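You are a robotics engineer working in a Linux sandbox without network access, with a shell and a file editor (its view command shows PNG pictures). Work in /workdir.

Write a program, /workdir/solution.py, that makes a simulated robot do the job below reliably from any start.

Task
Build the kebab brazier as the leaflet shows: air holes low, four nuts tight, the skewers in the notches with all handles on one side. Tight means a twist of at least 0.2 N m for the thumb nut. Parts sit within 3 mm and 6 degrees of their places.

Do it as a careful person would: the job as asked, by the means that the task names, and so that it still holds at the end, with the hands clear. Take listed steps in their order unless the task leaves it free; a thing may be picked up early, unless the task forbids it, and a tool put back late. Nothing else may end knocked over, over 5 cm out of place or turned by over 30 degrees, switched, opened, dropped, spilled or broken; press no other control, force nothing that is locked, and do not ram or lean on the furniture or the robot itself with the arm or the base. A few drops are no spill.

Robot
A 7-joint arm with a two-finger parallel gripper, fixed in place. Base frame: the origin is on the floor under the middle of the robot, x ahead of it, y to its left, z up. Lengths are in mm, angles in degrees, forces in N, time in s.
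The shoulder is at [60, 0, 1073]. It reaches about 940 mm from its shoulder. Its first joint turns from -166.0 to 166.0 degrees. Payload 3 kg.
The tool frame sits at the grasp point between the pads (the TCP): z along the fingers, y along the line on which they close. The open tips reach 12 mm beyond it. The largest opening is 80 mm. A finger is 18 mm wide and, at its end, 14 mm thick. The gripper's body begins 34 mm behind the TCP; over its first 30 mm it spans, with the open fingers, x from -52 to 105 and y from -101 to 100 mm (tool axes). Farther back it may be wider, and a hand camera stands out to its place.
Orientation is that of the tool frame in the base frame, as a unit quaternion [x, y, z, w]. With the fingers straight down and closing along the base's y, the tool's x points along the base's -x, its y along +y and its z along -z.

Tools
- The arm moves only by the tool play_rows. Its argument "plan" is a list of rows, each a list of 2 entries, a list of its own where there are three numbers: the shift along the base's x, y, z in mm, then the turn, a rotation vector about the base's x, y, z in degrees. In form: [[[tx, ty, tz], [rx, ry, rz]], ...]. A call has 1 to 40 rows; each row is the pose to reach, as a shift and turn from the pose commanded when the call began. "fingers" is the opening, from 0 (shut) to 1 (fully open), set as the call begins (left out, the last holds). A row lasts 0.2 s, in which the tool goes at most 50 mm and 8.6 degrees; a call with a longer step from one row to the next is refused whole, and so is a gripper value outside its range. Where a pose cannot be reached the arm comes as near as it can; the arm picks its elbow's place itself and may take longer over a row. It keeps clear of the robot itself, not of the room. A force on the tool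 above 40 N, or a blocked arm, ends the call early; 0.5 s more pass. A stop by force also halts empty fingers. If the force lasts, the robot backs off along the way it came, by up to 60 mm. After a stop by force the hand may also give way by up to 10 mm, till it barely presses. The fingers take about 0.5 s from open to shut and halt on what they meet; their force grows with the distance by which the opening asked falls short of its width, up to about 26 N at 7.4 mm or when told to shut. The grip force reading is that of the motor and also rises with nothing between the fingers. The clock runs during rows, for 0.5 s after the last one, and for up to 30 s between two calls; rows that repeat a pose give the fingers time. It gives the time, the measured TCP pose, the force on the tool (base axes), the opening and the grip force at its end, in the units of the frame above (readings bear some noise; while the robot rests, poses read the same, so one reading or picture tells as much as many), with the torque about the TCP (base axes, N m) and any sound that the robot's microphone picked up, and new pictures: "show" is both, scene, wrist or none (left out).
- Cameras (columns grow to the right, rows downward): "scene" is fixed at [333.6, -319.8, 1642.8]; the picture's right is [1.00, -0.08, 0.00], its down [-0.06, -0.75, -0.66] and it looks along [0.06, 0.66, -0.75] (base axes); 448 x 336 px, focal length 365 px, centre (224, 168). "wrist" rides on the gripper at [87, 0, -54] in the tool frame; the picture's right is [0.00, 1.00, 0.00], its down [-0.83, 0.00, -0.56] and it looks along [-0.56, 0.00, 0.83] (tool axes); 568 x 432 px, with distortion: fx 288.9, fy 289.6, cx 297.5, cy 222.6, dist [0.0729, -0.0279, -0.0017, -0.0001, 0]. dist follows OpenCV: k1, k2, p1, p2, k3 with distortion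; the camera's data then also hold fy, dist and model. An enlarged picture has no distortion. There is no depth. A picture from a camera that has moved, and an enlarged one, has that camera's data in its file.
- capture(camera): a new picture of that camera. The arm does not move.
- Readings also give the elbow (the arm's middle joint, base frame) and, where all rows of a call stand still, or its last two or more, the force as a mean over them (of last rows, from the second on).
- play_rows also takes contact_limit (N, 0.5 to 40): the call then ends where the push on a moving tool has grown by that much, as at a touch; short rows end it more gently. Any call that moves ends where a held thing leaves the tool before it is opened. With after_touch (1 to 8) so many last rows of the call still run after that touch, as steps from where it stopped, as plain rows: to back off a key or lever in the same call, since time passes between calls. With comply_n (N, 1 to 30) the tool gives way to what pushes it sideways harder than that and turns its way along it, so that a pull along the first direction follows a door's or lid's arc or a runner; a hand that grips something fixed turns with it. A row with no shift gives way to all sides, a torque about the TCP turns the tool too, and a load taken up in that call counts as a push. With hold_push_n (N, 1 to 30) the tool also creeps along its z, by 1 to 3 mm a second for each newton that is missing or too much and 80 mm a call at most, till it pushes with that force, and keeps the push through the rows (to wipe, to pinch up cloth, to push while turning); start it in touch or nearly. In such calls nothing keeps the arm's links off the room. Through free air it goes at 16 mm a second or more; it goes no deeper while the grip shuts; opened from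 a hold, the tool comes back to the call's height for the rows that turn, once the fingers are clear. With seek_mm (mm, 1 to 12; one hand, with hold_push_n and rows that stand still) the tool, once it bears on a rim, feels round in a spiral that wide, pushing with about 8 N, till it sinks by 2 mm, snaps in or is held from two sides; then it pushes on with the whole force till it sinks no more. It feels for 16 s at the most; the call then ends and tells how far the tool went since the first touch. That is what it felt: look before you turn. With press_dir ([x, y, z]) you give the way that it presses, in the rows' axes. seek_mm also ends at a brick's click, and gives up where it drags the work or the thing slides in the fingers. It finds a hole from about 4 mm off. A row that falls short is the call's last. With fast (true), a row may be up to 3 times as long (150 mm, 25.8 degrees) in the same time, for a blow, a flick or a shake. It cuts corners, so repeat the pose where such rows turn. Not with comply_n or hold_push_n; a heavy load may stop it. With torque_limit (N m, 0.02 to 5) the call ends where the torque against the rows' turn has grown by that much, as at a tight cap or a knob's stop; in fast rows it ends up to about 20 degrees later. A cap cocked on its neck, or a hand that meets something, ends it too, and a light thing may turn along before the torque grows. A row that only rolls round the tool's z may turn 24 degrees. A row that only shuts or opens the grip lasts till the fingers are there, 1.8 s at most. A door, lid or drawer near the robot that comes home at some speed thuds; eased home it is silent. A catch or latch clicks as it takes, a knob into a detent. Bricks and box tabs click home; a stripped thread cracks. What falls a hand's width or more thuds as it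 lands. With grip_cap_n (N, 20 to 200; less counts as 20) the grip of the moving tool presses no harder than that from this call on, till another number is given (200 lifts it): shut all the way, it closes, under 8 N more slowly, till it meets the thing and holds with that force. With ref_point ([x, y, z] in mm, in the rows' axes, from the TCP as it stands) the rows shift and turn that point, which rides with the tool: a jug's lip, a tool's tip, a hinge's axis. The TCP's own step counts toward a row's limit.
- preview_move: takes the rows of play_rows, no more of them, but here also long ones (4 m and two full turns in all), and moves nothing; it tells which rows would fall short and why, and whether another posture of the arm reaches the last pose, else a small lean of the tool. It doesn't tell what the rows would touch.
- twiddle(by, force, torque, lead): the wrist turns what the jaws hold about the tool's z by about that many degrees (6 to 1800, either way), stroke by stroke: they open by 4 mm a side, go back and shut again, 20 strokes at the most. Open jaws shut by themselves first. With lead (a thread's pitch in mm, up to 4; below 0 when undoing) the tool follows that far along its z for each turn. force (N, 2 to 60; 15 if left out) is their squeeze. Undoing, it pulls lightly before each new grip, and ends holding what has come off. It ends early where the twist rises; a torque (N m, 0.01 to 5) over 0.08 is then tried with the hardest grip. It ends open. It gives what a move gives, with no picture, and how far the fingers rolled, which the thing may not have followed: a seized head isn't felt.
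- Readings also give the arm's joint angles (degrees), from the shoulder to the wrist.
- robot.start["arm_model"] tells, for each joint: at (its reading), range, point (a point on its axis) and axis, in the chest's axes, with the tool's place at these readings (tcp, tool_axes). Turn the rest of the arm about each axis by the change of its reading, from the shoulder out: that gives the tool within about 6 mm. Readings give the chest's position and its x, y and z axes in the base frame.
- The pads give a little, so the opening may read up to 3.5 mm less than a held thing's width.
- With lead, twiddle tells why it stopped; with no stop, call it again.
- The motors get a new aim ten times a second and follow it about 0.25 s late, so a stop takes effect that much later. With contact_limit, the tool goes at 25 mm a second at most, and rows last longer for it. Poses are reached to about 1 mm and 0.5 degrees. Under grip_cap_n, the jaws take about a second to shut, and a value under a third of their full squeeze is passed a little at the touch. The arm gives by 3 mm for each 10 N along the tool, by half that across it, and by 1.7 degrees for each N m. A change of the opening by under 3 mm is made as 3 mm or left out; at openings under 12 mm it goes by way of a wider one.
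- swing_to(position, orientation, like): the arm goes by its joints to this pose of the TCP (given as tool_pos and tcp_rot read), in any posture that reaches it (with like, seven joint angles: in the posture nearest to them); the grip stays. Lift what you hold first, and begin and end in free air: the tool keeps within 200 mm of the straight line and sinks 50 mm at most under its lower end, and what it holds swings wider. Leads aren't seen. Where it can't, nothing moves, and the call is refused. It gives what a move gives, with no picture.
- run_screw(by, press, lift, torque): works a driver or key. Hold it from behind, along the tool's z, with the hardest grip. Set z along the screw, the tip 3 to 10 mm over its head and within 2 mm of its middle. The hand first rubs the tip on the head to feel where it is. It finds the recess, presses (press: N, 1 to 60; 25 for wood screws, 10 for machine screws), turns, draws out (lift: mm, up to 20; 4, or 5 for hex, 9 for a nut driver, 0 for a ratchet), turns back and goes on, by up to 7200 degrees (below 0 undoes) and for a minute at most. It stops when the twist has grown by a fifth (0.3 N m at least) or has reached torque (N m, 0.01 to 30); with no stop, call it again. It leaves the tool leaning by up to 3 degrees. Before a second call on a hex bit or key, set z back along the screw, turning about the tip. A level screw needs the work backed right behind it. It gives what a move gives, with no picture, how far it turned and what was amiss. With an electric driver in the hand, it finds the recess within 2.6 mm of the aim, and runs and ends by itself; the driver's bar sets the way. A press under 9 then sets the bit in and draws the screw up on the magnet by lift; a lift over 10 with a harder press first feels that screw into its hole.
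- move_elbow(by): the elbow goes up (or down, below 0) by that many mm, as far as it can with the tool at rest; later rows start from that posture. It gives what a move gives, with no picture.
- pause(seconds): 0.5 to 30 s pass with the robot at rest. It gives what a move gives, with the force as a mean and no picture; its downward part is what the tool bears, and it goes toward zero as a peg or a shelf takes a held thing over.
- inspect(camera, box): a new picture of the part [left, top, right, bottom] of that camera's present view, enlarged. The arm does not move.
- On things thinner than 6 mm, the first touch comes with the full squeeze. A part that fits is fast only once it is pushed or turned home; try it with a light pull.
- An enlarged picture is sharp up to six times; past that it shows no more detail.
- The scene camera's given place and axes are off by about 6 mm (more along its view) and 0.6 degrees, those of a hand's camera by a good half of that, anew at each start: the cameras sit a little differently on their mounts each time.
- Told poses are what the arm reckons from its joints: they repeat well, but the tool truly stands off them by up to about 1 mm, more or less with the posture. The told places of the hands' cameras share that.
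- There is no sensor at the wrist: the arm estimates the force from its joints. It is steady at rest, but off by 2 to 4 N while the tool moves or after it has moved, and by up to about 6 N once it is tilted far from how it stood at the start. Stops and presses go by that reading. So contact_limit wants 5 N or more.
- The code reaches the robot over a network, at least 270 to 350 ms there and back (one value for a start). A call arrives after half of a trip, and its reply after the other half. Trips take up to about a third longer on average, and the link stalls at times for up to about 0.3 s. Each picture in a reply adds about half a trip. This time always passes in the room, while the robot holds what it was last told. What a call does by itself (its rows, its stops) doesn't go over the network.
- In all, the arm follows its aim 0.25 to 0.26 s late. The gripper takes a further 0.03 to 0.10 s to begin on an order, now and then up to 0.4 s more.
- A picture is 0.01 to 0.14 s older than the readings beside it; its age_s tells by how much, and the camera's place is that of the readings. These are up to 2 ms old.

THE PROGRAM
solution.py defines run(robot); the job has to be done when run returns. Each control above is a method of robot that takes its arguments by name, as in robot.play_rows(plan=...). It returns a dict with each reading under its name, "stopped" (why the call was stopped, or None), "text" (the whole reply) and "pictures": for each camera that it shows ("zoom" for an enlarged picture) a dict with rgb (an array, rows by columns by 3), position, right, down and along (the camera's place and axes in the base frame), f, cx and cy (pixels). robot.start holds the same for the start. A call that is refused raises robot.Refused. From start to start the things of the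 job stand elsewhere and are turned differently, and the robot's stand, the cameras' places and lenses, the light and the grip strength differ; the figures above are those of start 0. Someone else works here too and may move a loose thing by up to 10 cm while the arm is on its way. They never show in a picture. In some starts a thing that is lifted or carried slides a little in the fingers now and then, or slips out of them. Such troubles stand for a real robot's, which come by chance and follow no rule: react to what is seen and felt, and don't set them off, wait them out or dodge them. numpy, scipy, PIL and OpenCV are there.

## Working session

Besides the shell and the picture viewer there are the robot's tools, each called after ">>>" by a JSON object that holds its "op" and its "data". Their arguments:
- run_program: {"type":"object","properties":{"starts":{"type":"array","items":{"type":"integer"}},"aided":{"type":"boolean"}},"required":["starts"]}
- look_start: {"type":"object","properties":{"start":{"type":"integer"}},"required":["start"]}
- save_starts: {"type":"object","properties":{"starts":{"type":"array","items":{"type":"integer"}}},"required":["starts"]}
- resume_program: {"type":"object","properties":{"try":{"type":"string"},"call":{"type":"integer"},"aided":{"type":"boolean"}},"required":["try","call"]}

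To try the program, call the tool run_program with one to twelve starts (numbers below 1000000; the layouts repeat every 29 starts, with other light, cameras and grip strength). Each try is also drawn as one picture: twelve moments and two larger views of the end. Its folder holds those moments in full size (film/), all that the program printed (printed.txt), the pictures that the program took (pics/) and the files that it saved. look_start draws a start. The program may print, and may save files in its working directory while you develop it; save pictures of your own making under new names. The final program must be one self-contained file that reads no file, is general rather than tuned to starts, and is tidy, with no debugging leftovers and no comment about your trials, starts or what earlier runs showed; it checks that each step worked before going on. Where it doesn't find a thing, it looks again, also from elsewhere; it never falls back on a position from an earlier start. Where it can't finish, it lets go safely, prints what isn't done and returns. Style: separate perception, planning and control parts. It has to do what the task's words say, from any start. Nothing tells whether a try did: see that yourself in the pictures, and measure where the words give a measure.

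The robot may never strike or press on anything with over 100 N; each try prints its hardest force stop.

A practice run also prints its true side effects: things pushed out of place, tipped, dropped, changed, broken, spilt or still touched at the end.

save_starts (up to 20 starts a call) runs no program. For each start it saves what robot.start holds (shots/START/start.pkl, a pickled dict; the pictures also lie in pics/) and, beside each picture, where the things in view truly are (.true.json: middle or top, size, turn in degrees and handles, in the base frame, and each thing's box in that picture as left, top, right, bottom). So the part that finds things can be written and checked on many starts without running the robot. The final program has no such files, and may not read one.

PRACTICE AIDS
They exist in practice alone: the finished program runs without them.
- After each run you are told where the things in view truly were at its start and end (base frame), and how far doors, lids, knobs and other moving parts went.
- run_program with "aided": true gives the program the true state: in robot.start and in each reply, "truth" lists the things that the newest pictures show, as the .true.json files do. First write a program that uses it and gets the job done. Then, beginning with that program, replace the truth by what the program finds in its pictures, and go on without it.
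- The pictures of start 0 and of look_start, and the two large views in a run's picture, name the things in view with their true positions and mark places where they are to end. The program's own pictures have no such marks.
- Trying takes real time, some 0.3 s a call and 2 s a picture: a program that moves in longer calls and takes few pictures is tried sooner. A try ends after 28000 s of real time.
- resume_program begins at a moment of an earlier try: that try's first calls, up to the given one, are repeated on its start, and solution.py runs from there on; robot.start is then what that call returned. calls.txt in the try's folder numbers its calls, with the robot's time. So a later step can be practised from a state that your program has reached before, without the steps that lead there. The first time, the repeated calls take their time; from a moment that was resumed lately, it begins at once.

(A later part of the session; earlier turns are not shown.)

```bash
cd /workdir; wc -l src/*.py; cat src/00_head.py src/10_geometry.py src/15_colours.py src/20_parts.py
```

```text
   19 src/00_head.py
  181 src/10_geometry.py
   77 src/15_colours.py
  179 src/20_parts.py
  212 src/30_camera.py
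   91 src/35_search.py
   74 src/40_calibration.py
  179 src/45_scene.py
   63 src/46_fallen.py
   49 src/47_tracking.py
   83 src/50_kinematics.py
   44 src/55_grips.py
  269 src/60_planner.py
  111 src/70_arm.py
   71 src/75_survey.py
  223 src/80_handler.py
   60 src/90_builder.py
 1985 total
"""Builds the kebab brazier of the leaflet. Lengths are in mm, angles in degrees, forces in N."""

from collections import namedtuple
from copy import copy
from itertools import product

import cv2
import numpy as np
from scipy.ndimage import gaussian_filter1d, minimum_filter1d
from scipy.spatial import cKDTree
from scipy.spatial.transform import Rotation


class Setback(Exception):
    """Something did not work out; place is where things may no longer be as they were."""

    def __init__(self, reason, place=None):
        super().__init__(reason)
        self.place = place
# ----------------------------------------------------------------------------
# Geometry: poses are 4 x 4 matrices, shapes are lists of convex vertex sets
# ----------------------------------------------------------------------------

UP = np.array([0.0, 0.0, 1.0])
CUBE = np.array(list(product((-1.0, 1.0), repeat=3)))


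def pose(position=(0, 0, 0), rotation=None):
    result = np.eye(4)
    result[:3, 3] = position
    if rotation is not None:
        result[:3, :3] = rotation
    return result


def shift(x=0.0, y=0.0, z=0.0):
    return pose((x, y, z))


def turn(x=0.0, y=0.0, z=0.0):
    """The pose of a rotation vector in degrees."""
    return pose(rotation=cv2.Rodrigues(np.radians([x, y, z]))[0])


def level_pose(x, y, z, yaw):
    return shift(x, y, z) @ turn(z=yaw)


def nudge(step):
    """The pose of a six-vector: shift in mm, then rotation vector in degrees."""
    return shift(*step[:3]) @ turn(*step[3:6])


def inverse(frame):
    return pose(-frame[:3, :3].T @ frame[:3, 3], frame[:3, :3].T)


def transform(frame, points):
    return np.asarray(points, float) @ frame[:3, :3].T + frame[:3, 3]


def about(point, frame):
    """A move that is made about a point instead of the origin."""
    return pose(point) @ frame @ pose(np.negative(point))


def rotation_between(start, end):
    """Rotation vector in degrees, base axes, that takes one pose's axes to the other's."""
    return np.degrees(cv2.Rodrigues(end[:3, :3] @ start[:3, :3].T)[0][:, 0])


def distance(first, second):
    return float(np.linalg.norm(first[:3, 3] - second[:3, 3]))


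def angle(first, second):
    return float(np.linalg.norm(rotation_between(first, second)))


def blend(start, end, share):
    rotation = turn(*(rotation_between(start, end) * share))[:3, :3] @ start[:3, :3]
    return pose(start[:3, 3] + (end[:3, 3] - start[:3, 3]) * share, rotation)


def bearing(vector):
    return float(np.degrees(np.arctan2(vector[1], vector[0])))


def yaw_of(frame):
    return bearing(frame[:3, 0])


def tilt_of(frame):
    return float(np.degrees(np.arccos(np.clip(frame[2, 2], -1, 1))))


def heading(degrees):
    return np.array([np.cos(np.radians(degrees)), np.sin(np.radians(degrees)), 0.0])


def wrap(degrees, period=360.0):
    return (degrees + period / 2) % period - period / 2


def unit(vector):
    return vector / (np.linalg.norm(vector, axis=-1, keepdims=True) + 1e-12)


def downward(position, yaw, pitch=0.0, roll=0.0):
    """Tool pose with the fingers down and the camera toward yaw; pitch raises the camera."""
    return level_pose(*position, yaw) @ turn(x=180) @ turn(x=roll) @ turn(y=pitch)


def box(xs, ys, zs):
    return np.array([(x, y, z) for x in xs for y in ys for z in zs], float)


def lathe(*rings, centre=(0, 0), sides=24):
    """A convex solid of revolution about z, from (radius, z) rings."""
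    angles = np.arange(sides) * 2 * np.pi / sides
    return np.vstack([np.c_[centre[0] + radius * np.cos(angles), centre[1] + radius * np.sin(angles),
                            np.full(sides, z)] for radius, z in rings])


def placed(frame, shape):
    return [transform(frame, piece) for piece in shape]


def both(value):
    return (-value, value)


def spaced(low, high, step):
    return np.linspace(low, high, int(np.ceil(abs(high - low) / step - 1e-6)) + 1)


class Solid:
    """A union of boxes, for telling what touches and what hides a point."""

    def __init__(self, frames, halves):
        self.frames = np.reshape(frames, (-1, 4, 4))
        self.halves = np.reshape(halves, (-1, 3))

    @classmethod
    def of(cls, *extents):
        extents = np.array(extents, float)
        return cls([pose(extent.mean(1)) for extent in extents], np.ptp(extents, axis=2) / 2)

    @classmethod
    def union(cls, solids):
        solids = [cls([], []), *solids]
        return cls(np.vstack([solid.frames for solid in solids]), np.vstack([solid.halves for solid in solids]))

    def __add__(self, other):
        return Solid.union([self, other])

    def at(self, frame):
        return Solid(frame @ self.frames, self.halves)

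    def grown(self, margin):
        return Solid(self.frames, np.maximum(self.halves + margin, 0))

    def local(self, points):
        return (np.reshape(points, (1, -1, 3)) - self.frames[:, None, :3, 3]) @ self.frames[:, :3, :3]

    def corners(self):
        return list((CUBE * self.halves[:, None]) @ self.frames[:, :3, :3].swapaxes(1, 2) + self.frames[:, None, :3, 3])

    def skin(self, step):
        """Points all over the surface."""
        points = []
        for frame, half in zip(self.frames, self.halves):
            lines = [spaced(-size, size, step) for size in half]
            for axis in range(3):
                points.append(transform(frame, box(*lines[:axis], both(half[axis]), *lines[axis + 1:])))
        return np.unique(np.round(np.vstack(points), 2), axis=0)

    def gap(self, columns):
        """The least distance to any of the points (3 x n); below 0 if one lies inside."""
        axes = self.frames[:, :3, :3].swapaxes(1, 2)
        beyond = np.abs(axes @ columns - axes @ self.frames[:, :3, 3:]) - self.halves[:, :, None]
        depth = beyond.max(1).min(initial=np.inf)
        return float(depth if depth <= 0 else np.sqrt((np.maximum(beyond, 0) ** 2).sum(1).min(initial=np.inf)))

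    def contains(self, points):
        return np.any(np.all(np.abs(self.local(points)) <= self.halves[:, None], axis=2), axis=0)

    def hides(self, eye, points, margin=0.0):
        start = self.local(eye)
        way = self.local(points) - start + 1e-9
        reach = (self.halves[:, None] + margin) / np.abs(way)
        enter, leave = (-start / way - reach).max(2), (-start / way + reach).min(2)
        return np.any((enter < leave) & (enter < 1) & (leave > 0), axis=0)


NOTHING = Solid.union([])


def lowest(solid):
    return np.vstack(solid.corners())[:, 2].min()
# ----------------------------------------------------------------------------
# Colours, in pictures that are balanced to make the table a neutral 1
# ----------------------------------------------------------------------------

Colour = namedtuple("Colour", "likeness contrast")


def ramp(value, none, full):
    return np.clip((value - none) / (full - none), 0, 1)


def excess(rgb, first, second):
    return (rgb[..., first] - rgb[..., second]) / (rgb[..., first] + rgb[..., second] + 0.08)


def tinted(rgb, lowest, highest, strength):
    """Likeness to a warm colour whose hue (0 red, 90 yellow) lies in a range."""
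    reddish, yellowish = excess(rgb, 0, 1), excess(rgb, 1, 2)
    hue = np.degrees(np.arctan2(yellowish, reddish))
    return (ramp(np.hypot(reddish, yellowish), 0.6 * strength, strength)
            * ramp(hue, lowest - 4, lowest + 4) * ramp(hue, highest + 4, highest - 4))


def logarithm(rgb):
    return np.log(np.maximum(rgb, 0) + 0.05)


def darkness(rgb):
    return -logarithm(rgb.mean(-1)) / 1.4


def gleam(rgb):
    """Likeness to a thin line that is colder and lighter than both its sides."""
    return ramp(cv2.morphologyEx(excess(rgb, 2, 0) - 0.3 * darkness(rgb), cv2.MORPH_TOPHAT, np.ones((9, 9))), 0.03, 0.15)


def dots(rgb):
    """Likeness to a small spot that differs from what lies round it on every side."""
    strokes = [np.ones((1, 15), np.uint8), np.ones((15, 1), np.uint8), np.eye(11, dtype=np.uint8),
               np.eye(11, dtype=np.uint8)[::-1]]
    spots = [np.min([cv2.morphologyEx(image, hat, stroke) for stroke in strokes], axis=0)
             for image in (darkness(rgb), 1.5 * excess(rgb, 0, 2)) for hat in (cv2.MORPH_TOPHAT, cv2.MORPH_BLACKHAT)]
    return ramp(np.max(spots, axis=0), 0.015, 0.07)


def stripes(rgb):
    """Likeness to close bars that are not of wood."""
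    ridges = cv2.morphologyEx(darkness(rgb), cv2.MORPH_CLOSE, np.ones((9, 9))) - darkness(rgb)
    ridges = ramp(ridges, 0.03, 0.1) * ramp(excess(rgb, 0, 2), 0.25, 0.15)
    return ramp(cv2.GaussianBlur(ridges, (0, 0), 4), 0.15, 0.35)


def glinting(measure):
    """A measure with the pale highlights in it filled in."""
    disc = cv2.getStructuringElement(cv2.MORPH_ELLIPSE, (15, 15))

    def filled(rgb):
        plain = measure(rgb).astype(np.float32)
        return plain + ramp(rgb.mean(-1), 0.9, 1.1) * (cv2.morphologyEx(plain, cv2.MORPH_CLOSE, disc) - plain)

    return filled


BLACK = Colour(lambda rgb: ramp(rgb.mean(-1), 0.62, 0.45) * ramp(excess(rgb, 0, 2), 0.15, 0.05), darkness)
IRON = Colour(stripes, lambda rgb: 3 * excess(rgb, 2, 0) + 0.3 * darkness(rgb))
SHEEN = Colour(None, lambda rgb: -2 * darkness(rgb))
INK = Colour(lambda rgb: ramp(rgb.mean(-1), 0.75, 0.5), darkness)
RED = Colour(lambda rgb: tinted(rgb, -40, 30, 0.3), lambda rgb: 2 * excess(rgb, 0, 1))
BROWN = Colour(lambda rgb: tinted(rgb, 33, 60, 0.2), lambda rgb: 2.5 * excess(rgb, 0, 1) + 0.5 * darkness(rgb))
WOOD = Colour(lambda rgb: tinted(rgb, 50, 82, 0.22), lambda rgb: 1.8 * excess(rgb, 0, 2) + 0.3 * darkness(rgb))
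BRASS = Colour(glinting(lambda rgb: tinted(rgb, 72, 100, 0.2)),
               glinting(lambda rgb: 0.7 * np.tanh(4 * excess(rgb, 1, 2))))
STEEL = Colour(lambda rgb: ramp(excess(rgb, 2, 0), 0.02, 0.06) * ramp(rgb.mean(-1), 0.3, 0.45),
               lambda rgb: 2.5 * excess(rgb, 2, 0))
GLEAM = Colour(gleam, STEEL.contrast)
HOLE = Colour(dots, None)
MIRROR = Colour(None, None)
# ----------------------------------------------------------------------------
# The things of the job. Each has its origin under its middle and x along its length.
# ----------------------------------------------------------------------------

Feature = namedtuple("Feature", "shape colour")
Patch = namedtuple("Patch", "solid colour")
CORNERS = [(1, 1), (-1, 1), (-1, -1), (1, -1)]
ROD_X, ROD_Y, ROD_TOP = 115.0, 55.0, 100.0
FLOOR = 18.0
WALL = 62.0
NOTCH_PITCH = 38.0
SLOT_PITCH = 42.0
NUT_TRAVEL = 6.8


class Kind:
    """What one kind of thing takes up, and what shows of it.

    Its features show over the table, its details over the base, and its marks when it has fallen.
    """

    def __init__(self, name, solid, features, patches, folds=2, stances=(np.eye(4),), details=None, marks=None):
        self.name = name
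        self.solid = solid
        self.features = features
        self.details = details or features
        self.marks = marks or features
        self.patches = patches
        self.folds = folds
        self.stances = list(stances)
        corners = np.vstack(solid.corners())
        self.middle = (corners.min(0) + corners.max(0)) / 2
        self.size = np.ptp(corners, axis=0)
        self.skin = solid.skin(10.0 if self.size.max() > 300 else 5.0)

    def twins(self, frame):
        """The poses in which the thing looks the same."""
        return [frame @ turn(z=360 * index / self.folds) for index in range(self.folds)]


class Thing:
    """One thing; its carrier is the base or the rack, if it sits in one of them."""

    def __init__(self, kind, frame, carrier=None):
        self.kind = kind
        self.pose = self.home = frame
        self.carrier = carrier

    @property
    def centre(self):
        return transform(self.pose, self.kind.middle)

    @property
    def solid(self):
        return self.kind.solid.at(self.pose)

    @property
    def skin(self):
        return transform(self.pose, self.kind.skin)


def base_kind():
    tray = Solid.of((both(130.6), both(71), (13.7, 23.5)))
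    rods = Solid.of(*[((ROD_X * x - 3, ROD_X * x + 3), (ROD_Y * y - 3, ROD_Y * y + 3), (FLOOR, ROD_TOP))
                      for x, y in CORNERS])
    rims = Solid.of(*[extent for side in (-1, 1) for extent in (
        (both(130.6), (side * 67.5, side * 71)[::side], (0, 23.5)), ((side * 127, side * 130.6)[::side], both(71), (0, 23.5)))])
    floor = Solid.of((both(130.6), both(71), (8, FLOOR)))
    return Kind("base", floor + rims + rods, [Feature(tray.corners(), BLACK)], [Patch(tray, BLACK)])


def post_kind():
    tops = [box((3.5, 9.7), (3.5, 9.7), [WALL]) * (x, y, 1) for x, y in CORNERS]
    block = np.vstack([box((5, 8.45), (5, 8.45), [0]), box((2.5, 10.95), (2.5, 10.95), (2.5, 59)), tops[0]])
    sides = Feature([block * (x, y, 1) for x, y in CORNERS] + [lathe((5.7, 0), (5.7, 61))], RED)
    solid = Solid.of((both(11), both(11), (0, WALL)))
    return Kind("post", solid, [sides], [Patch(solid, RED)], folds=4, details=[sides, Feature(tops, MIRROR)])


def plate_kind(name, length, holes):
    solid = Solid.of((both(length / 2), both(1.25), (0, 60)))
    edge = box(both(length / 2), both(1.25), (59.9, 60))
    sheet = np.vstack([box(both(length / 2), both(1.25), (5, 60)), box(both(length / 2 - 2.5), both(1.25), [0])])
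    row = Solid.of(*[((x - 3.5, x + 3.5), both(3.5), (8.5, 15.5)) for x in holes])
    holes = [transform(shift(x, 0, 12) @ turn(x=90), lathe((3.75, 0), sides=12)) for x in holes]
    return Kind(name, solid, [Feature([edge], STEEL), Feature([edge], MIRROR)], [Patch(row, HOLE)],
                details=[Feature([edge], MIRROR), Feature([sheet], MIRROR)],
                marks=[Feature([sheet], MIRROR), Feature(holes, MIRROR)])


def grate_kind():
    bars = Solid.of((both(100), both(42), (0, 12)))
    tops = [box((x - 2, x + 2), both(37.5), [12]) for x in range(-96, 97, 12)]
    sides = [box(both(100), (y - 2, y + 2), [12]) for y in both(40)]
    handle = [transform(shift(0, 0, 47) @ turn(y=90), lathe((4, -23), (4, 23), sides=8))]
    handle += [np.vstack([lathe((4, 12), centre=(24 * side, 0), sides=8), lathe((4, 47), centre=(21 * side, 0), sides=8)])
               for side in (-1, 1)]
    return Kind("grate", bars + Solid.of((both(28), both(4), (12, 51))), [Feature(bars.corners(), IRON)],
                [Patch(bars, IRON)], details=[Feature(tops, SHEEN), Feature(sides + handle, MIRROR)],
                marks=[Feature(tops + sides, MIRROR), Feature(handle, MIRROR)])


def rail_kind():
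    bar = Solid.of((both(127), both(11), (0, 6)))
    ends = np.r_[-102.5, NOTCH_PITCH * np.arange(-2, 3), 102.5]
    teeth = [np.vstack([box((left + 3.5, right - 3.5), both(3), (6, 13)), box((left + 7.5, right - 7.5), both(3), [18])])
             for left, right in zip(ends, ends[1:])]
    holes = [lathe((3.8, 6), centre=(x, 0), sides=12) for x in both(ROD_X)]
    whole = Feature(bar.corners() + teeth, BLACK)
    return Kind("rail", bar + Solid.of((both(99), both(3), (6, 18))), [whole], [Patch(bar, BLACK)],
                details=[Feature(bar.corners(), MIRROR), Feature(teeth, SHEEN)],
                marks=[whole, Feature(teeth + holes, MIRROR)])


def nut_kind():
    shape = [lathe((13.4, 14.5), (13.4, 24.7), (11, 26)), lathe((6.8, 0), (6.8, 15)), lathe((9, 0), (6.8, 4.5))]
    head = Solid.of((both(13.5), both(8), (14.5, 26)), (both(8), both(13.5), (14.5, 26)))
    return Kind("nut", head + Solid.of((both(8), both(8), (0, 14.5))), [Feature(shape, BRASS)],
                [Patch(head, BRASS)], folds=24, details=[Feature(shape, MIRROR)])


def skewer_kind():
    """Unlike the others, a skewer has its origin on its axis. The point is at +x."""
    handle = Solid.of(((-120, -56), both(8), both(8)))
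    blade = Solid.of(((-56, 120), both(2.5), both(2.5)))
    grip = transform(turn(y=90), lathe((6, -120), (8, -113.5), (8, -60.5), (7, -56)))
    steel = np.vstack([box((-56, 108), both(2.5), both(2.5)), [(120, 0, 0)]])
    stances = [shift(-90, 0, height) @ turn(y=dip) @ shift(90) for height, dip in ((9, 1.9), (24.5, 0), (13, -12))]
    return Kind("skewer", handle + blade, [Feature([grip], BROWN), Feature([steel], MIRROR)],
                [Patch(handle, BROWN)], 1, stances)


def rack_kind():
    bars = Solid.of(*[(both(114), (SLOT_PITCH * slot + side * 2.1, SLOT_PITCH * slot + side * 12)[::side], (0, 22))
                      for slot in (-1, 0, 1) for side in (-1, 1)])
    whole = Solid.of((both(114), both(54), (0, 22)))
    middle_plate = Solid.of((both(108), both(1.5), (64, 65)))
    return Kind("rack", bars + Solid.of((both(114), both(54), (0, 5))), [Feature(whole.corners(), WOOD)],
                [Patch(whole, WOOD), Patch(middle_plate, GLEAM)])


def rest_kind():
    bars = Solid.of(*[(both(104), (55 * side - 7, 55 * side + 7), (0, 22)) for side in (-1, 1)],
                    *[((86 * side - 7, 86 * side + 7), both(48), (0, 10)) for side in (-1, 1)])
    return Kind("skewer rest", bars, [Feature(bars.corners(), WOOD)], [Patch(bars, WOOD)])


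def leaflet_kind():
    lean = turn(x=60)
    sheet = Solid.of((both(214), (0, 305), (-4, 0))).at(lean)
    figures = Solid.of(((65, 140), (33, 75), (0, 0)), ((-147, -57), (25, 80), (0, 0))).at(lean)
    face = transform(lean, box(both(214), (0, 305), [0]))
    return Kind("leaflet", sheet, [Feature([face], MIRROR)], [Patch(figures, INK)], folds=1)


BASE, POST, GRATE, RAIL, NUT, SKEWER = base_kind(), post_kind(), grate_kind(), rail_kind(), nut_kind(), skewer_kind()
LONG_PLATE, SHORT_PLATE = plate_kind("long plate", 216, range(-88, 89, 22)), plate_kind("short plate", 96, (-26, 0, 26))
PLATES = (LONG_PLATE, SHORT_PLATE)
RACK, REST, LEAFLET = rack_kind(), rest_kind(), leaflet_kind()
RACK_LOAD = [(LONG_PLATE, shift(0, 0, 5)), (LONG_PLATE, shift(0, SLOT_PITCH, 5)),
             (SHORT_PLATE, shift(-64, -SLOT_PITCH, 5)), (SHORT_PLATE, shift(64, -SLOT_PITCH, 5))]


def pad_solid(opening):
    return Solid.of(*[(both(9), (side * opening / 2, side * (opening / 2 + 9.1))[::side], (-4.7, 10.05))
                      for side in (-1, 1)])


def finger_solid(opening):
    half = opening / 2
    return Solid.of(*[extent for side in (-1, 1) for extent in (
        (both(9), (side * half, side * (half + 14))[::side], (-5, 12)),
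        (both(9), (side * (half + 5), side * (half + 21))[::side], (-15, -5)),
        (both(10), (side * (half + 5), side * (half + 26))[::side], (-34, -15)))])


HAND_BODY = Solid.of((both(24), both(101), (-50, -34)), (both(32), both(101), (-105, -50)),
                     ((-52, -30), both(16), (-72, -35)), ((72, 110), both(16), (-80, -46)),
                     ((30, 80), both(10), (-95, -60)), (both(55), both(55), (-260, -105)))
```

```bash
cd /workdir; cat src/30_camera.py src/35_search.py src/40_calibration.py
```

```text
# ----------------------------------------------------------------------------
# Perception: pictures, and the fit of a known shape to its outline in them
# ----------------------------------------------------------------------------

class View:
    """A straightened, balanced picture with its camera's pose and what of the hand is in the way."""

    def __init__(self, picture, correction=np.eye(4), balance=np.ones(3), hand=NOTHING):
        self.focal = np.array([picture["f"], picture.get("fy", picture["f"])], float)
        self.centre = np.array([picture["cx"], picture["cy"]], float) - 0.5
        self.size = np.array(picture["rgb"].shape[1::-1])
        self.matrix = np.r_[np.c_[np.diag(self.focal), self.centre], [UP]]
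        columns, rows = cv2.initUndistortRectifyMap(self.matrix, np.array(picture.get("dist", np.zeros(5)), float),
                                                    None, self.matrix, tuple(self.size), cv2.CV_32FC1)
        straight = cv2.remap(picture["rgb"], columns, rows, cv2.INTER_CUBIC, borderMode=cv2.BORDER_REPLICATE)
        self.rgb = straight.astype(np.float32) * np.float32(balance)
        self.valid = (columns > 1) & (columns < self.size[0] - 2) & (rows > 1) & (rows < self.size[1] - 2)
        left, _, right = np.linalg.svd(np.array([picture["right"], picture["down"], picture["along"]], float).T)
        self.told = pose(picture["position"], left @ right)
        self.pose = self.told @ correction
        self.hand = hand
        self.cues = {}

    @property
    def position(self):
        return self.pose[:3, 3]

    def cue(self, measure):
        if measure not in self.cues:
            self.cues[measure] = measure(cv2.GaussianBlur(self.rgb, (0, 0), 0.7)).astype(np.float32)
        return self.cues[measure]

    def pixels(self, local):
        return local[..., :2] / np.maximum(local[..., 2:], 1e-3) * self.focal + self.centre

    def project(self, points):
        return self.pixels(transform(inverse(self.pose), points))

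    def rays(self, pixels):
        """Directions in the camera's frame, 1 deep."""
        return np.c_[(np.reshape(pixels, (-1, 2)) - self.centre) / self.focal, np.ones(np.size(pixels) // 2)]

    def at_height(self, pixels, height):
        rays = self.rays(pixels) @ self.pose[:3, :3].T
        return self.position + rays * ((height - self.position[2]) / np.minimum(rays[:, 2], -1e-3))[:, None]

    def pixel_size(self, point):
        return float(np.linalg.norm(point - self.position) / self.focal[0])

    def mask(self, solid):
        """The pixels that a solid covers."""
        image = np.zeros(self.rgb.shape[:2], np.uint8)
        for corners in map(rim, solid.at(inverse(self.pose)).corners()):
            if corners is not None:
                cv2.fillConvexPoly(image, np.round(np.clip(self.pixels(corners), -3e4, 3e4)).astype(np.int32), 1)
        return image

    def clear(self):
        """1 where the picture shows the room, 0 where it shows the hand or nothing."""
        if "clear" not in self.cues:
            blocked = cv2.dilate(self.mask(self.hand), np.ones((5, 5), np.uint8)) > 0
            self.cues["clear"] = (self.valid & ~blocked).astype(np.float32)
        return self.cues["clear"]


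def sample(image, pixels):
    """Interpolated values at pixels; 0 outside of the picture."""
    pixels = np.atleast_2d(np.float32(np.clip(pixels, -100, 1e4)))
    if not pixels.size:
        return np.zeros(pixels.shape[:-1] + image.shape[2:])
    values = cv2.remap(image, pixels.reshape(len(pixels), -1, 2), None, cv2.INTER_LINEAR)
    return values.reshape(pixels.shape[:-1] + image.shape[2:])


def rim(piece, near=8.0):
    """The corners, in order, of the outline of a convex piece that is given in a camera's frame."""
    ahead, behind = piece[piece[:, 2] >= near], piece[piece[:, 2] < near]
    if len(ahead) and len(behind):
        share = (ahead[:, None, 2:] - near) / (ahead[:, None, 2:] - behind[None, :, 2:])
        ahead = np.vstack([ahead, (ahead[:, None] * (1 - share) + behind[None] * share).reshape(-1, 3)])
    if len(ahead) < 3:
        return None
    order = cv2.convexHull((1000 * ahead[:, :2] / ahead[:, 2:]).astype(np.float32), returnPoints=False)[:, 0]
    return ahead[order] if len(order) > 2 else None


def outline(view, shape, frame, others=NOTHING, spacing=4.0):
    """Points of a shape's visible outline (in its own frame), their pixels and outward normals."""
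    to_camera = inverse(view.pose) @ frame
    rims = [corners for corners in map(rim, placed(to_camera, shape)) if corners is not None]
    flats = [view.pixels(corners) for corners in rims]
    sides = [np.roll(flat, -1, 0) - flat for flat in flats]
    outwards = [unit(np.c_[side[:, 1], -side[:, 0]]) for side in sides]
    points, normals, owners = [np.zeros((0, 3))], [np.zeros((0, 2))], [np.zeros(0)]
    for index, (corners, side) in enumerate(zip(rims, sides)):
        run = np.r_[0, np.cumsum(np.linalg.norm(side, axis=1))]
        marks = np.arange(min(spacing, run[-1]) / 2, run[-1], spacing)
        first = np.clip(np.searchsorted(run, marks) - 1, 0, None)
        start, end = corners[first], np.roll(corners, -1, 0)[first]
        share = ((marks - run[first]) / np.diff(run)[first])[:, None]
        share = share / end[:, 2:] / (share / end[:, 2:] + (1 - share) / start[:, 2:])
        points.append(start + (end - start) * share)
        normals.append(outwards[index][first])
        owners.append(np.full(len(marks), index))
    points, normals, owners = map(np.concatenate, (points, normals, owners))
    pixels = view.pixels(points)
    keep = sample(view.clear(), pixels[:, None] + normals[:, None] * [[-3], [3]]).min(1, initial=1) > 0.99
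    for index, (flat, outward) in enumerate(zip(flats, outwards)):
        keep &= (owners == index) | np.any((pixels + 2.5 * normals) @ outward.T > np.sum(flat * outward, 1), axis=1)
    keep[keep] = ~others.hides(view.position, transform(view.pose, points[keep]), 1.0)
    return transform(inverse(to_camera), points[keep]), pixels[keep], normals[keep]


def find_edges(view, colour, pixels, normals, reach):
    """How far along each normal the colour ends, in pixels; NaN where no edge shows."""
    if not len(pixels):
        return np.zeros(0)
    steps = np.arange(-np.ceil(reach) - 4, np.ceil(reach) + 4.1, 0.5)
    lines = pixels[:, None] + normals[:, None] * steps[None, :, None]
    if colour is MIRROR:
        slopes = gaussian_filter1d(sample(view.cue(logarithm), lines), 2.0, axis=1, order=1)
        drop = 7.0 * np.linalg.norm(slopes + 1.5 * (slopes - slopes.mean(2, keepdims=True)), axis=2)
    else:
        drop = -6.5 * gaussian_filter1d(sample(view.cue(colour.contrast), lines), 2.0, axis=1, order=1)
    usable = minimum_filter1d(sample(view.clear(), lines), 9, axis=1) > 0.99
    peaks = usable & (np.abs(steps) <= reach) & (drop >= np.roll(drop, 1, 1)) & (drop >= np.roll(drop, -1, 1))
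    merit = np.where(peaks, drop, 0) * (1 - 0.4 * np.abs(steps) / reach)
    best = np.clip(merit.argmax(1), 8, len(steps) - 9)
    rows = np.arange(len(best))[:, None]
    found = merit.max(1) > 0.12

    # Colour ratios are not linear in the blur, so the edge itself is placed by plain intensity.
    window = sample(view.rgb, lines)[rows, best[:, None] + np.arange(-8, 9)]
    contrast = unit(window[:, 2:5].mean(1) - window[:, 12:15].mean(1))
    slope = -gaussian_filter1d(np.einsum("nsc,nc->ns", window, contrast), 1.4, axis=1, order=1)
    peak = slope[:, 5:12].argmax(1) + 5
    before, at, after = slope[rows, peak[:, None] + np.arange(-1, 2)].T
    fraction = np.clip(0.5 * (before - after) / np.minimum(before - 2 * at + after, -1e-6), -1, 1)
    return np.where(found, steps[best] + 0.5 * (peak - 8 + fraction), np.nan)


Edges = namedtuple("Edges", "points pixels normals")


class Fit(namedtuple("Fit", "pose count tried")):
    """A pose, with the number of outline points that agree with it and of those that should show."""

    @property
    def support(self):
        return self.count / max(self.tried, 1)


def match_outline(view, features, frame, reach, others=NOTHING):
    """The edges near the expected outlines, and the number of outline points that were tried."""
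    matches, tried = [], 0
    for feature in features:
        points, pixels, normals = outline(view, feature.shape, frame, others)
        offsets = find_edges(view, feature.colour, pixels, normals, reach)
        good = np.isfinite(offsets)
        matches.append((points[good], (pixels + normals * offsets[:, None])[good], normals[good]))
        tried += len(points)
    return Edges(*map(np.vstack, zip(*matches))), tried


def edge_errors(view, to_camera, edges):
    return np.sum((view.pixels(transform(to_camera, edges.points)) - edges.pixels) * edges.normals, axis=1)


def robust_solve(errors, start, spread, scale, rounds=4):
    """Gauss-Newton with outliers weighted down and a prior of that spread about zero."""
    values = np.array(start, float)
    prior = 1.0 / np.asarray(spread, float) ** 2
    error = errors(values)
    jacobian = np.stack([(errors(values + 0.01 * axis) - error) / 0.01 for axis in np.eye(len(values))], 1)
    for _ in range(rounds):
        weighted = jacobian.T / (1 + (error / scale) ** 2) ** 2 / max(scale, 1.0) ** 2
        values -= np.linalg.solve(weighted @ jacobian + np.diag(prior), weighted @ error + prior * values)
        error = errors(values)
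    return values


def fit_pose(views, features, guess, spread, search, pivot=np.eye(4), others=NOTHING):
    """Refine a thing's pose from its outlines.

    spread is the expected error of the guess along and about the axes of pivot (a frame on the
    thing), 0 where it is exact. search is how far off, in mm, the outline may lie at first.
    """
    spread = np.asarray(spread, float)
    free = spread > 0

    def moved(values):
        step = np.zeros(6)
        step[free] = values
        return guess @ pivot @ nudge(step) @ inverse(pivot)

    def errors(values):
        frame = moved(values)
        return np.concatenate([edge_errors(view, camera @ frame, edges)
                               for view, camera, (edges, _) in zip(views, cameras, matches)])

    cameras = [inverse(view.pose) for view in views]
    grains = [view.pixel_size(transform(guess, pivot[:3, 3])) for view in views]
    finest = min(grains, default=1.0)
    values = np.zeros(free.sum())
    for reach in np.geomspace(max(search / finest, 3.0), 2.5, 2 + int(np.log2(1 + search / finest))):
        matches = [match_outline(view, features, moved(values), max(reach * finest / grain, 2.5), others)
                   for view, grain in zip(views, grains)]
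        tried = sum(count for _, count in matches)
        if sum(len(edges.points) for edges, _ in matches) < 6:
            return Fit(guess, 0, tried)
        values = robust_solve(errors, values, spread[free], max(0.55 * reach, 0.8))
    return Fit(moved(values), int(np.sum(np.abs(errors(values)) < max(1.2, 0.25 / finest))), tried)
# ----------------------------------------------------------------------------
# Perception: finding things by the colours that several pictures agree on
# ----------------------------------------------------------------------------

def spread_out(points, count):
    """Some of the points, as far from each other as may be."""
    chosen = [int(np.linalg.norm(points - points.mean(0), axis=1).argmin())]
    gaps = np.full(len(points), np.inf)
    while len(chosen) < min(count, len(points)):
        gaps = np.minimum(gaps, np.linalg.norm(points - points[chosen[-1]], axis=1))
        chosen.append(int(gaps.argmax()))
    return points[chosen]


def probe_points(patch, margin=7.0, count=30):
    """Points within a coloured solid and points just beside it, as seen from above."""
    within = patch.grown(-3).skin(4.0)
    skin = patch.skin(3.0)
    around = (skin[:, None] + margin * np.array([heading(way) for way in range(0, 360, 45)])).reshape(-1, 3)
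    beside = around[cKDTree(skin[:, :2]).query(around[:, :2])[0] > margin - 1]
    return spread_out(within, count), spread_out(beside, count)


class ColourSpace:
    """How much each point over the table looks like a colour, as a mean over the pictures that show it."""

    STOREY = 4.0

    def __init__(self, views, centre, reach, height=104.0, cell=2.5, known=(), quorum=0.5):
        self.views = views
        self.known = list(known)
        self.origin = np.array(centre, float) - (reach, reach, 0)
        self.step = np.array([cell, cell, self.STOREY])
        self.shape = np.array([2 * reach / cell + 1, 2 * reach / cell + 1, height / self.STOREY + 1]).astype(int)
        self.volumes = {}
        self.coverage = np.maximum(self.gather([view.clear() for view in views], 20.0), 20.0 * quorum).astype(np.uint8)

    def gather(self, images, gain, divisor=None):
        volume = np.zeros(self.shape[::-1], np.uint8)
        for storey in range(self.shape[2]):
            plane = np.c_[np.diag(self.step)[:, :2], self.origin + UP * storey * self.STOREY]
            total = np.zeros(self.shape[1::-1], np.float32)
            for view, image in zip(self.views, images):
                mapping = view.matrix @ inverse(view.pose)[:3] @ np.vstack([plane, UP])
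                total += cv2.warpPerspective(image, mapping, tuple(self.shape[:2]),
                                             flags=cv2.INTER_LINEAR | cv2.WARP_INVERSE_MAP)
            volume[storey] = np.clip(total * gain / (1 if divisor is None else divisor[storey]), 0, 255)
        return volume

    def volume(self, colour):
        """The likeness to a colour, less what the known things of that colour account for."""
        if colour not in self.volumes:
            known = Solid.union(thing.solid.grown(2) for thing in self.known
                                if thing.kind is LEAFLET or thing.kind.patches[0].colour is colour)
            images = [view.cue(colour.likeness) * view.clear() * (1 - view.mask(known)) for view in self.views]
            self.volumes[colour] = self.gather(images, 255 * 20.0, self.coverage)
        return self.volumes[colour]

    def cells(self, points):
        cells = np.clip(np.rint((points - self.origin) / self.step).astype(int), 0, self.shape - 1)
        return (cells[..., 2] * self.shape[1] + cells[..., 1]) * self.shape[0] + cells[..., 0]

    def search(self, patches, stance, folds, least=0.25, lifts=1, count=25):
        """Poses of a stance that put the patches on their colours, with their scores, the best first.

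        It is tried at so many lifts, two storeys apart.
        """
        solids = [patch.solid.at(stance) for patch in patches]
        probes = [probe_points(solid, 3 * self.step[0]) for solid in solids]
        anchor = probes[0][0][0]
        storey = int(np.clip(round(anchor[2] / self.STOREY), 0, self.shape[2] - 1))
        seeds = np.argwhere(self.volume(patches[0].colour)[storey::2][:lifts] > 100)[:, ::-1] * (1, 1, 2)
        seeds = seeds[(seeds[:, 0] + 3 * seeds[:, 1]) % (1 + min(len(seeds) // 3000, 4)) == 0] * self.step + self.origin
        to_anchor = shift(-anchor[0], -anchor[1])
        radius = np.linalg.norm((probes[0][1] - anchor)[:, :2], axis=1).max()
        yaws = np.arange(0, 360 / folds, np.degrees(1.6 * self.step[0] / radius))
        middle = self.origin + self.step * (self.shape // 2) * (1, 1, 0)
        starts = self.cells(seeds)[:, None] - self.cells(middle)
        scores = np.zeros((len(yaws), len(seeds)))
        for (index, yaw), (patch, sides) in product(enumerate(yaws), zip(patches, probes)):
            for sign, points in zip((1, -1), sides):
                cells = starts + self.cells(transform(level_pose(*middle, yaw) @ to_anchor, points))
                scores[index] += sign * self.volume(patch.colour).take(cells, mode="clip").mean(1)
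        best, turns, found = scores.max(0) / 255 / len(patches), yaws[scores.argmax(0)], []
        while len(best) and best.max() > least and len(found) < count:
            index = best.argmax()
            frame = level_pose(*seeds[index], turns[index]) @ to_anchor
            found.append((float(best[index]), frame @ stance))
            best[solids[0].at(frame).grown(6).contains(seeds + UP * anchor[2])] = 0
            best[index] = 0
        return found
# ----------------------------------------------------------------------------
# Perception: where the hand's camera truly sits
# ----------------------------------------------------------------------------

Shot = namedtuple("Shot", "picture tool opening")


def table_balance(pictures, centre):
    """Gains that make the table round a point neutral and about 1 bright."""
    around = box(spaced(-250, 250, 8), spaced(-200, 200, 8), [0]) @ turn(z=bearing(centre) + 90)[:3, :3].T + centre
    colours = np.vstack([sample(view.rgb, view.project(around)) for view in map(View, pictures)])
    colours = colours[colours.min(1) > 0]
    brightness = colours.mean(1)
    return 1.1 / np.median(colours[brightness >= np.median(brightness)], axis=0)


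def pad_view(shots, balance):
    """The pads on a light ground, merged from many pictures, with the camera shifted so that they fit."""
    picture, tool, opening = shots[0]
    merged = np.percentile([shot.picture["rgb"] for shot in shots], 85, axis=0).astype(np.float32)
    view = View(dict(picture, rgb=merged), balance=balance)
    brightness = view.rgb.mean(2)
    expected = [view.mask(Solid(frame, half).at(tool))
                for frame, half in zip(pad_solid(opening).frames, pad_solid(opening).halves)]
    seen = []
    for mask in expected:
        window = cv2.dilate(mask, np.ones((91, 91), np.uint8)) > 0
        dark = window & (brightness < np.percentile(brightness[window], (8, 40)).mean())
        _, labels, sizes, _ = cv2.connectedComponentsWithStats(dark.astype(np.uint8))
        if len(sizes) < 2:
            raise Setback("the pads do not show")
        seen.append(labels == 1 + sizes[1:, cv2.CC_STAT_AREA].argmax())

    def midpoint(masks):
        rays = view.rays([np.argwhere(mask).mean(0)[::-1] for mask in masks])
        return rays.mean(0) * (opening + 9) / abs(rays[1, 0] - rays[0, 0])

    view.pose = view.told @ pose(midpoint(expected) - midpoint(seen))
    view.hand = Solid.of((both(10), both(opening / 2 + 2), (-5, 13))).at(tool)
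    return view


def calibrate(views, pads, shot, base):
    """The correction of the camera's told pose and the base's pose, from the outlines of base and pads."""
    first = inverse(pads.told) @ pads.pose
    half = shot.opening / 2
    outer = [np.vstack([box([9], (half, half + 9.09), (-4.68, 10.04)), box([-9], (half, half + 8.1), [-4.68])])]
    pad_features = [Feature([piece * (1, side, 1) for piece in outer for side in (-1, 1)], BLACK)]
    spread = np.r_[[3, 3, 3, 0.5, 0.5, 0.5], [10, 10, 10, 5], [0.5, 0.5, 0.5, 0.06, 0.06, 0.06] * len(views)]

    def unpack(values):
        correction = first @ nudge(values[:6])
        cameras = [view.told @ nudge(own) @ correction for view, own in zip(views, values[10:].reshape(-1, 6))]
        frame = base @ level_pose(*values[6:10])
        return correction, cameras + [pads.told @ correction], [frame] * len(views) + [shot.tool]

    def errors(values):
        return np.concatenate([edge_errors(view, inverse(camera) @ frame, edges)
                               for view, edges, camera, frame in zip(everything, matches, *unpack(values)[1:])])

    everything = views + [pads]
    values = np.zeros(len(spread))
    for reach in (10, 6, 3, 2.5):
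        matches = []
        for view, camera, frame in zip(everything, *unpack(values)[1:]):
            view.pose = camera
            matches.append(match_outline(view, pad_features if view is pads else BASE.features, frame, reach)[0])
        values = robust_solve(errors, values, spread, max(0.55 * reach, 0.8))
    correction, cameras, frames = unpack(values)
    for view, camera in zip(everything, cameras):
        view.pose = camera
    if np.median(np.abs(errors(values))) > 0.6:
        raise Setback("the pictures of the base do not agree")
    return correction, frames[0]
```

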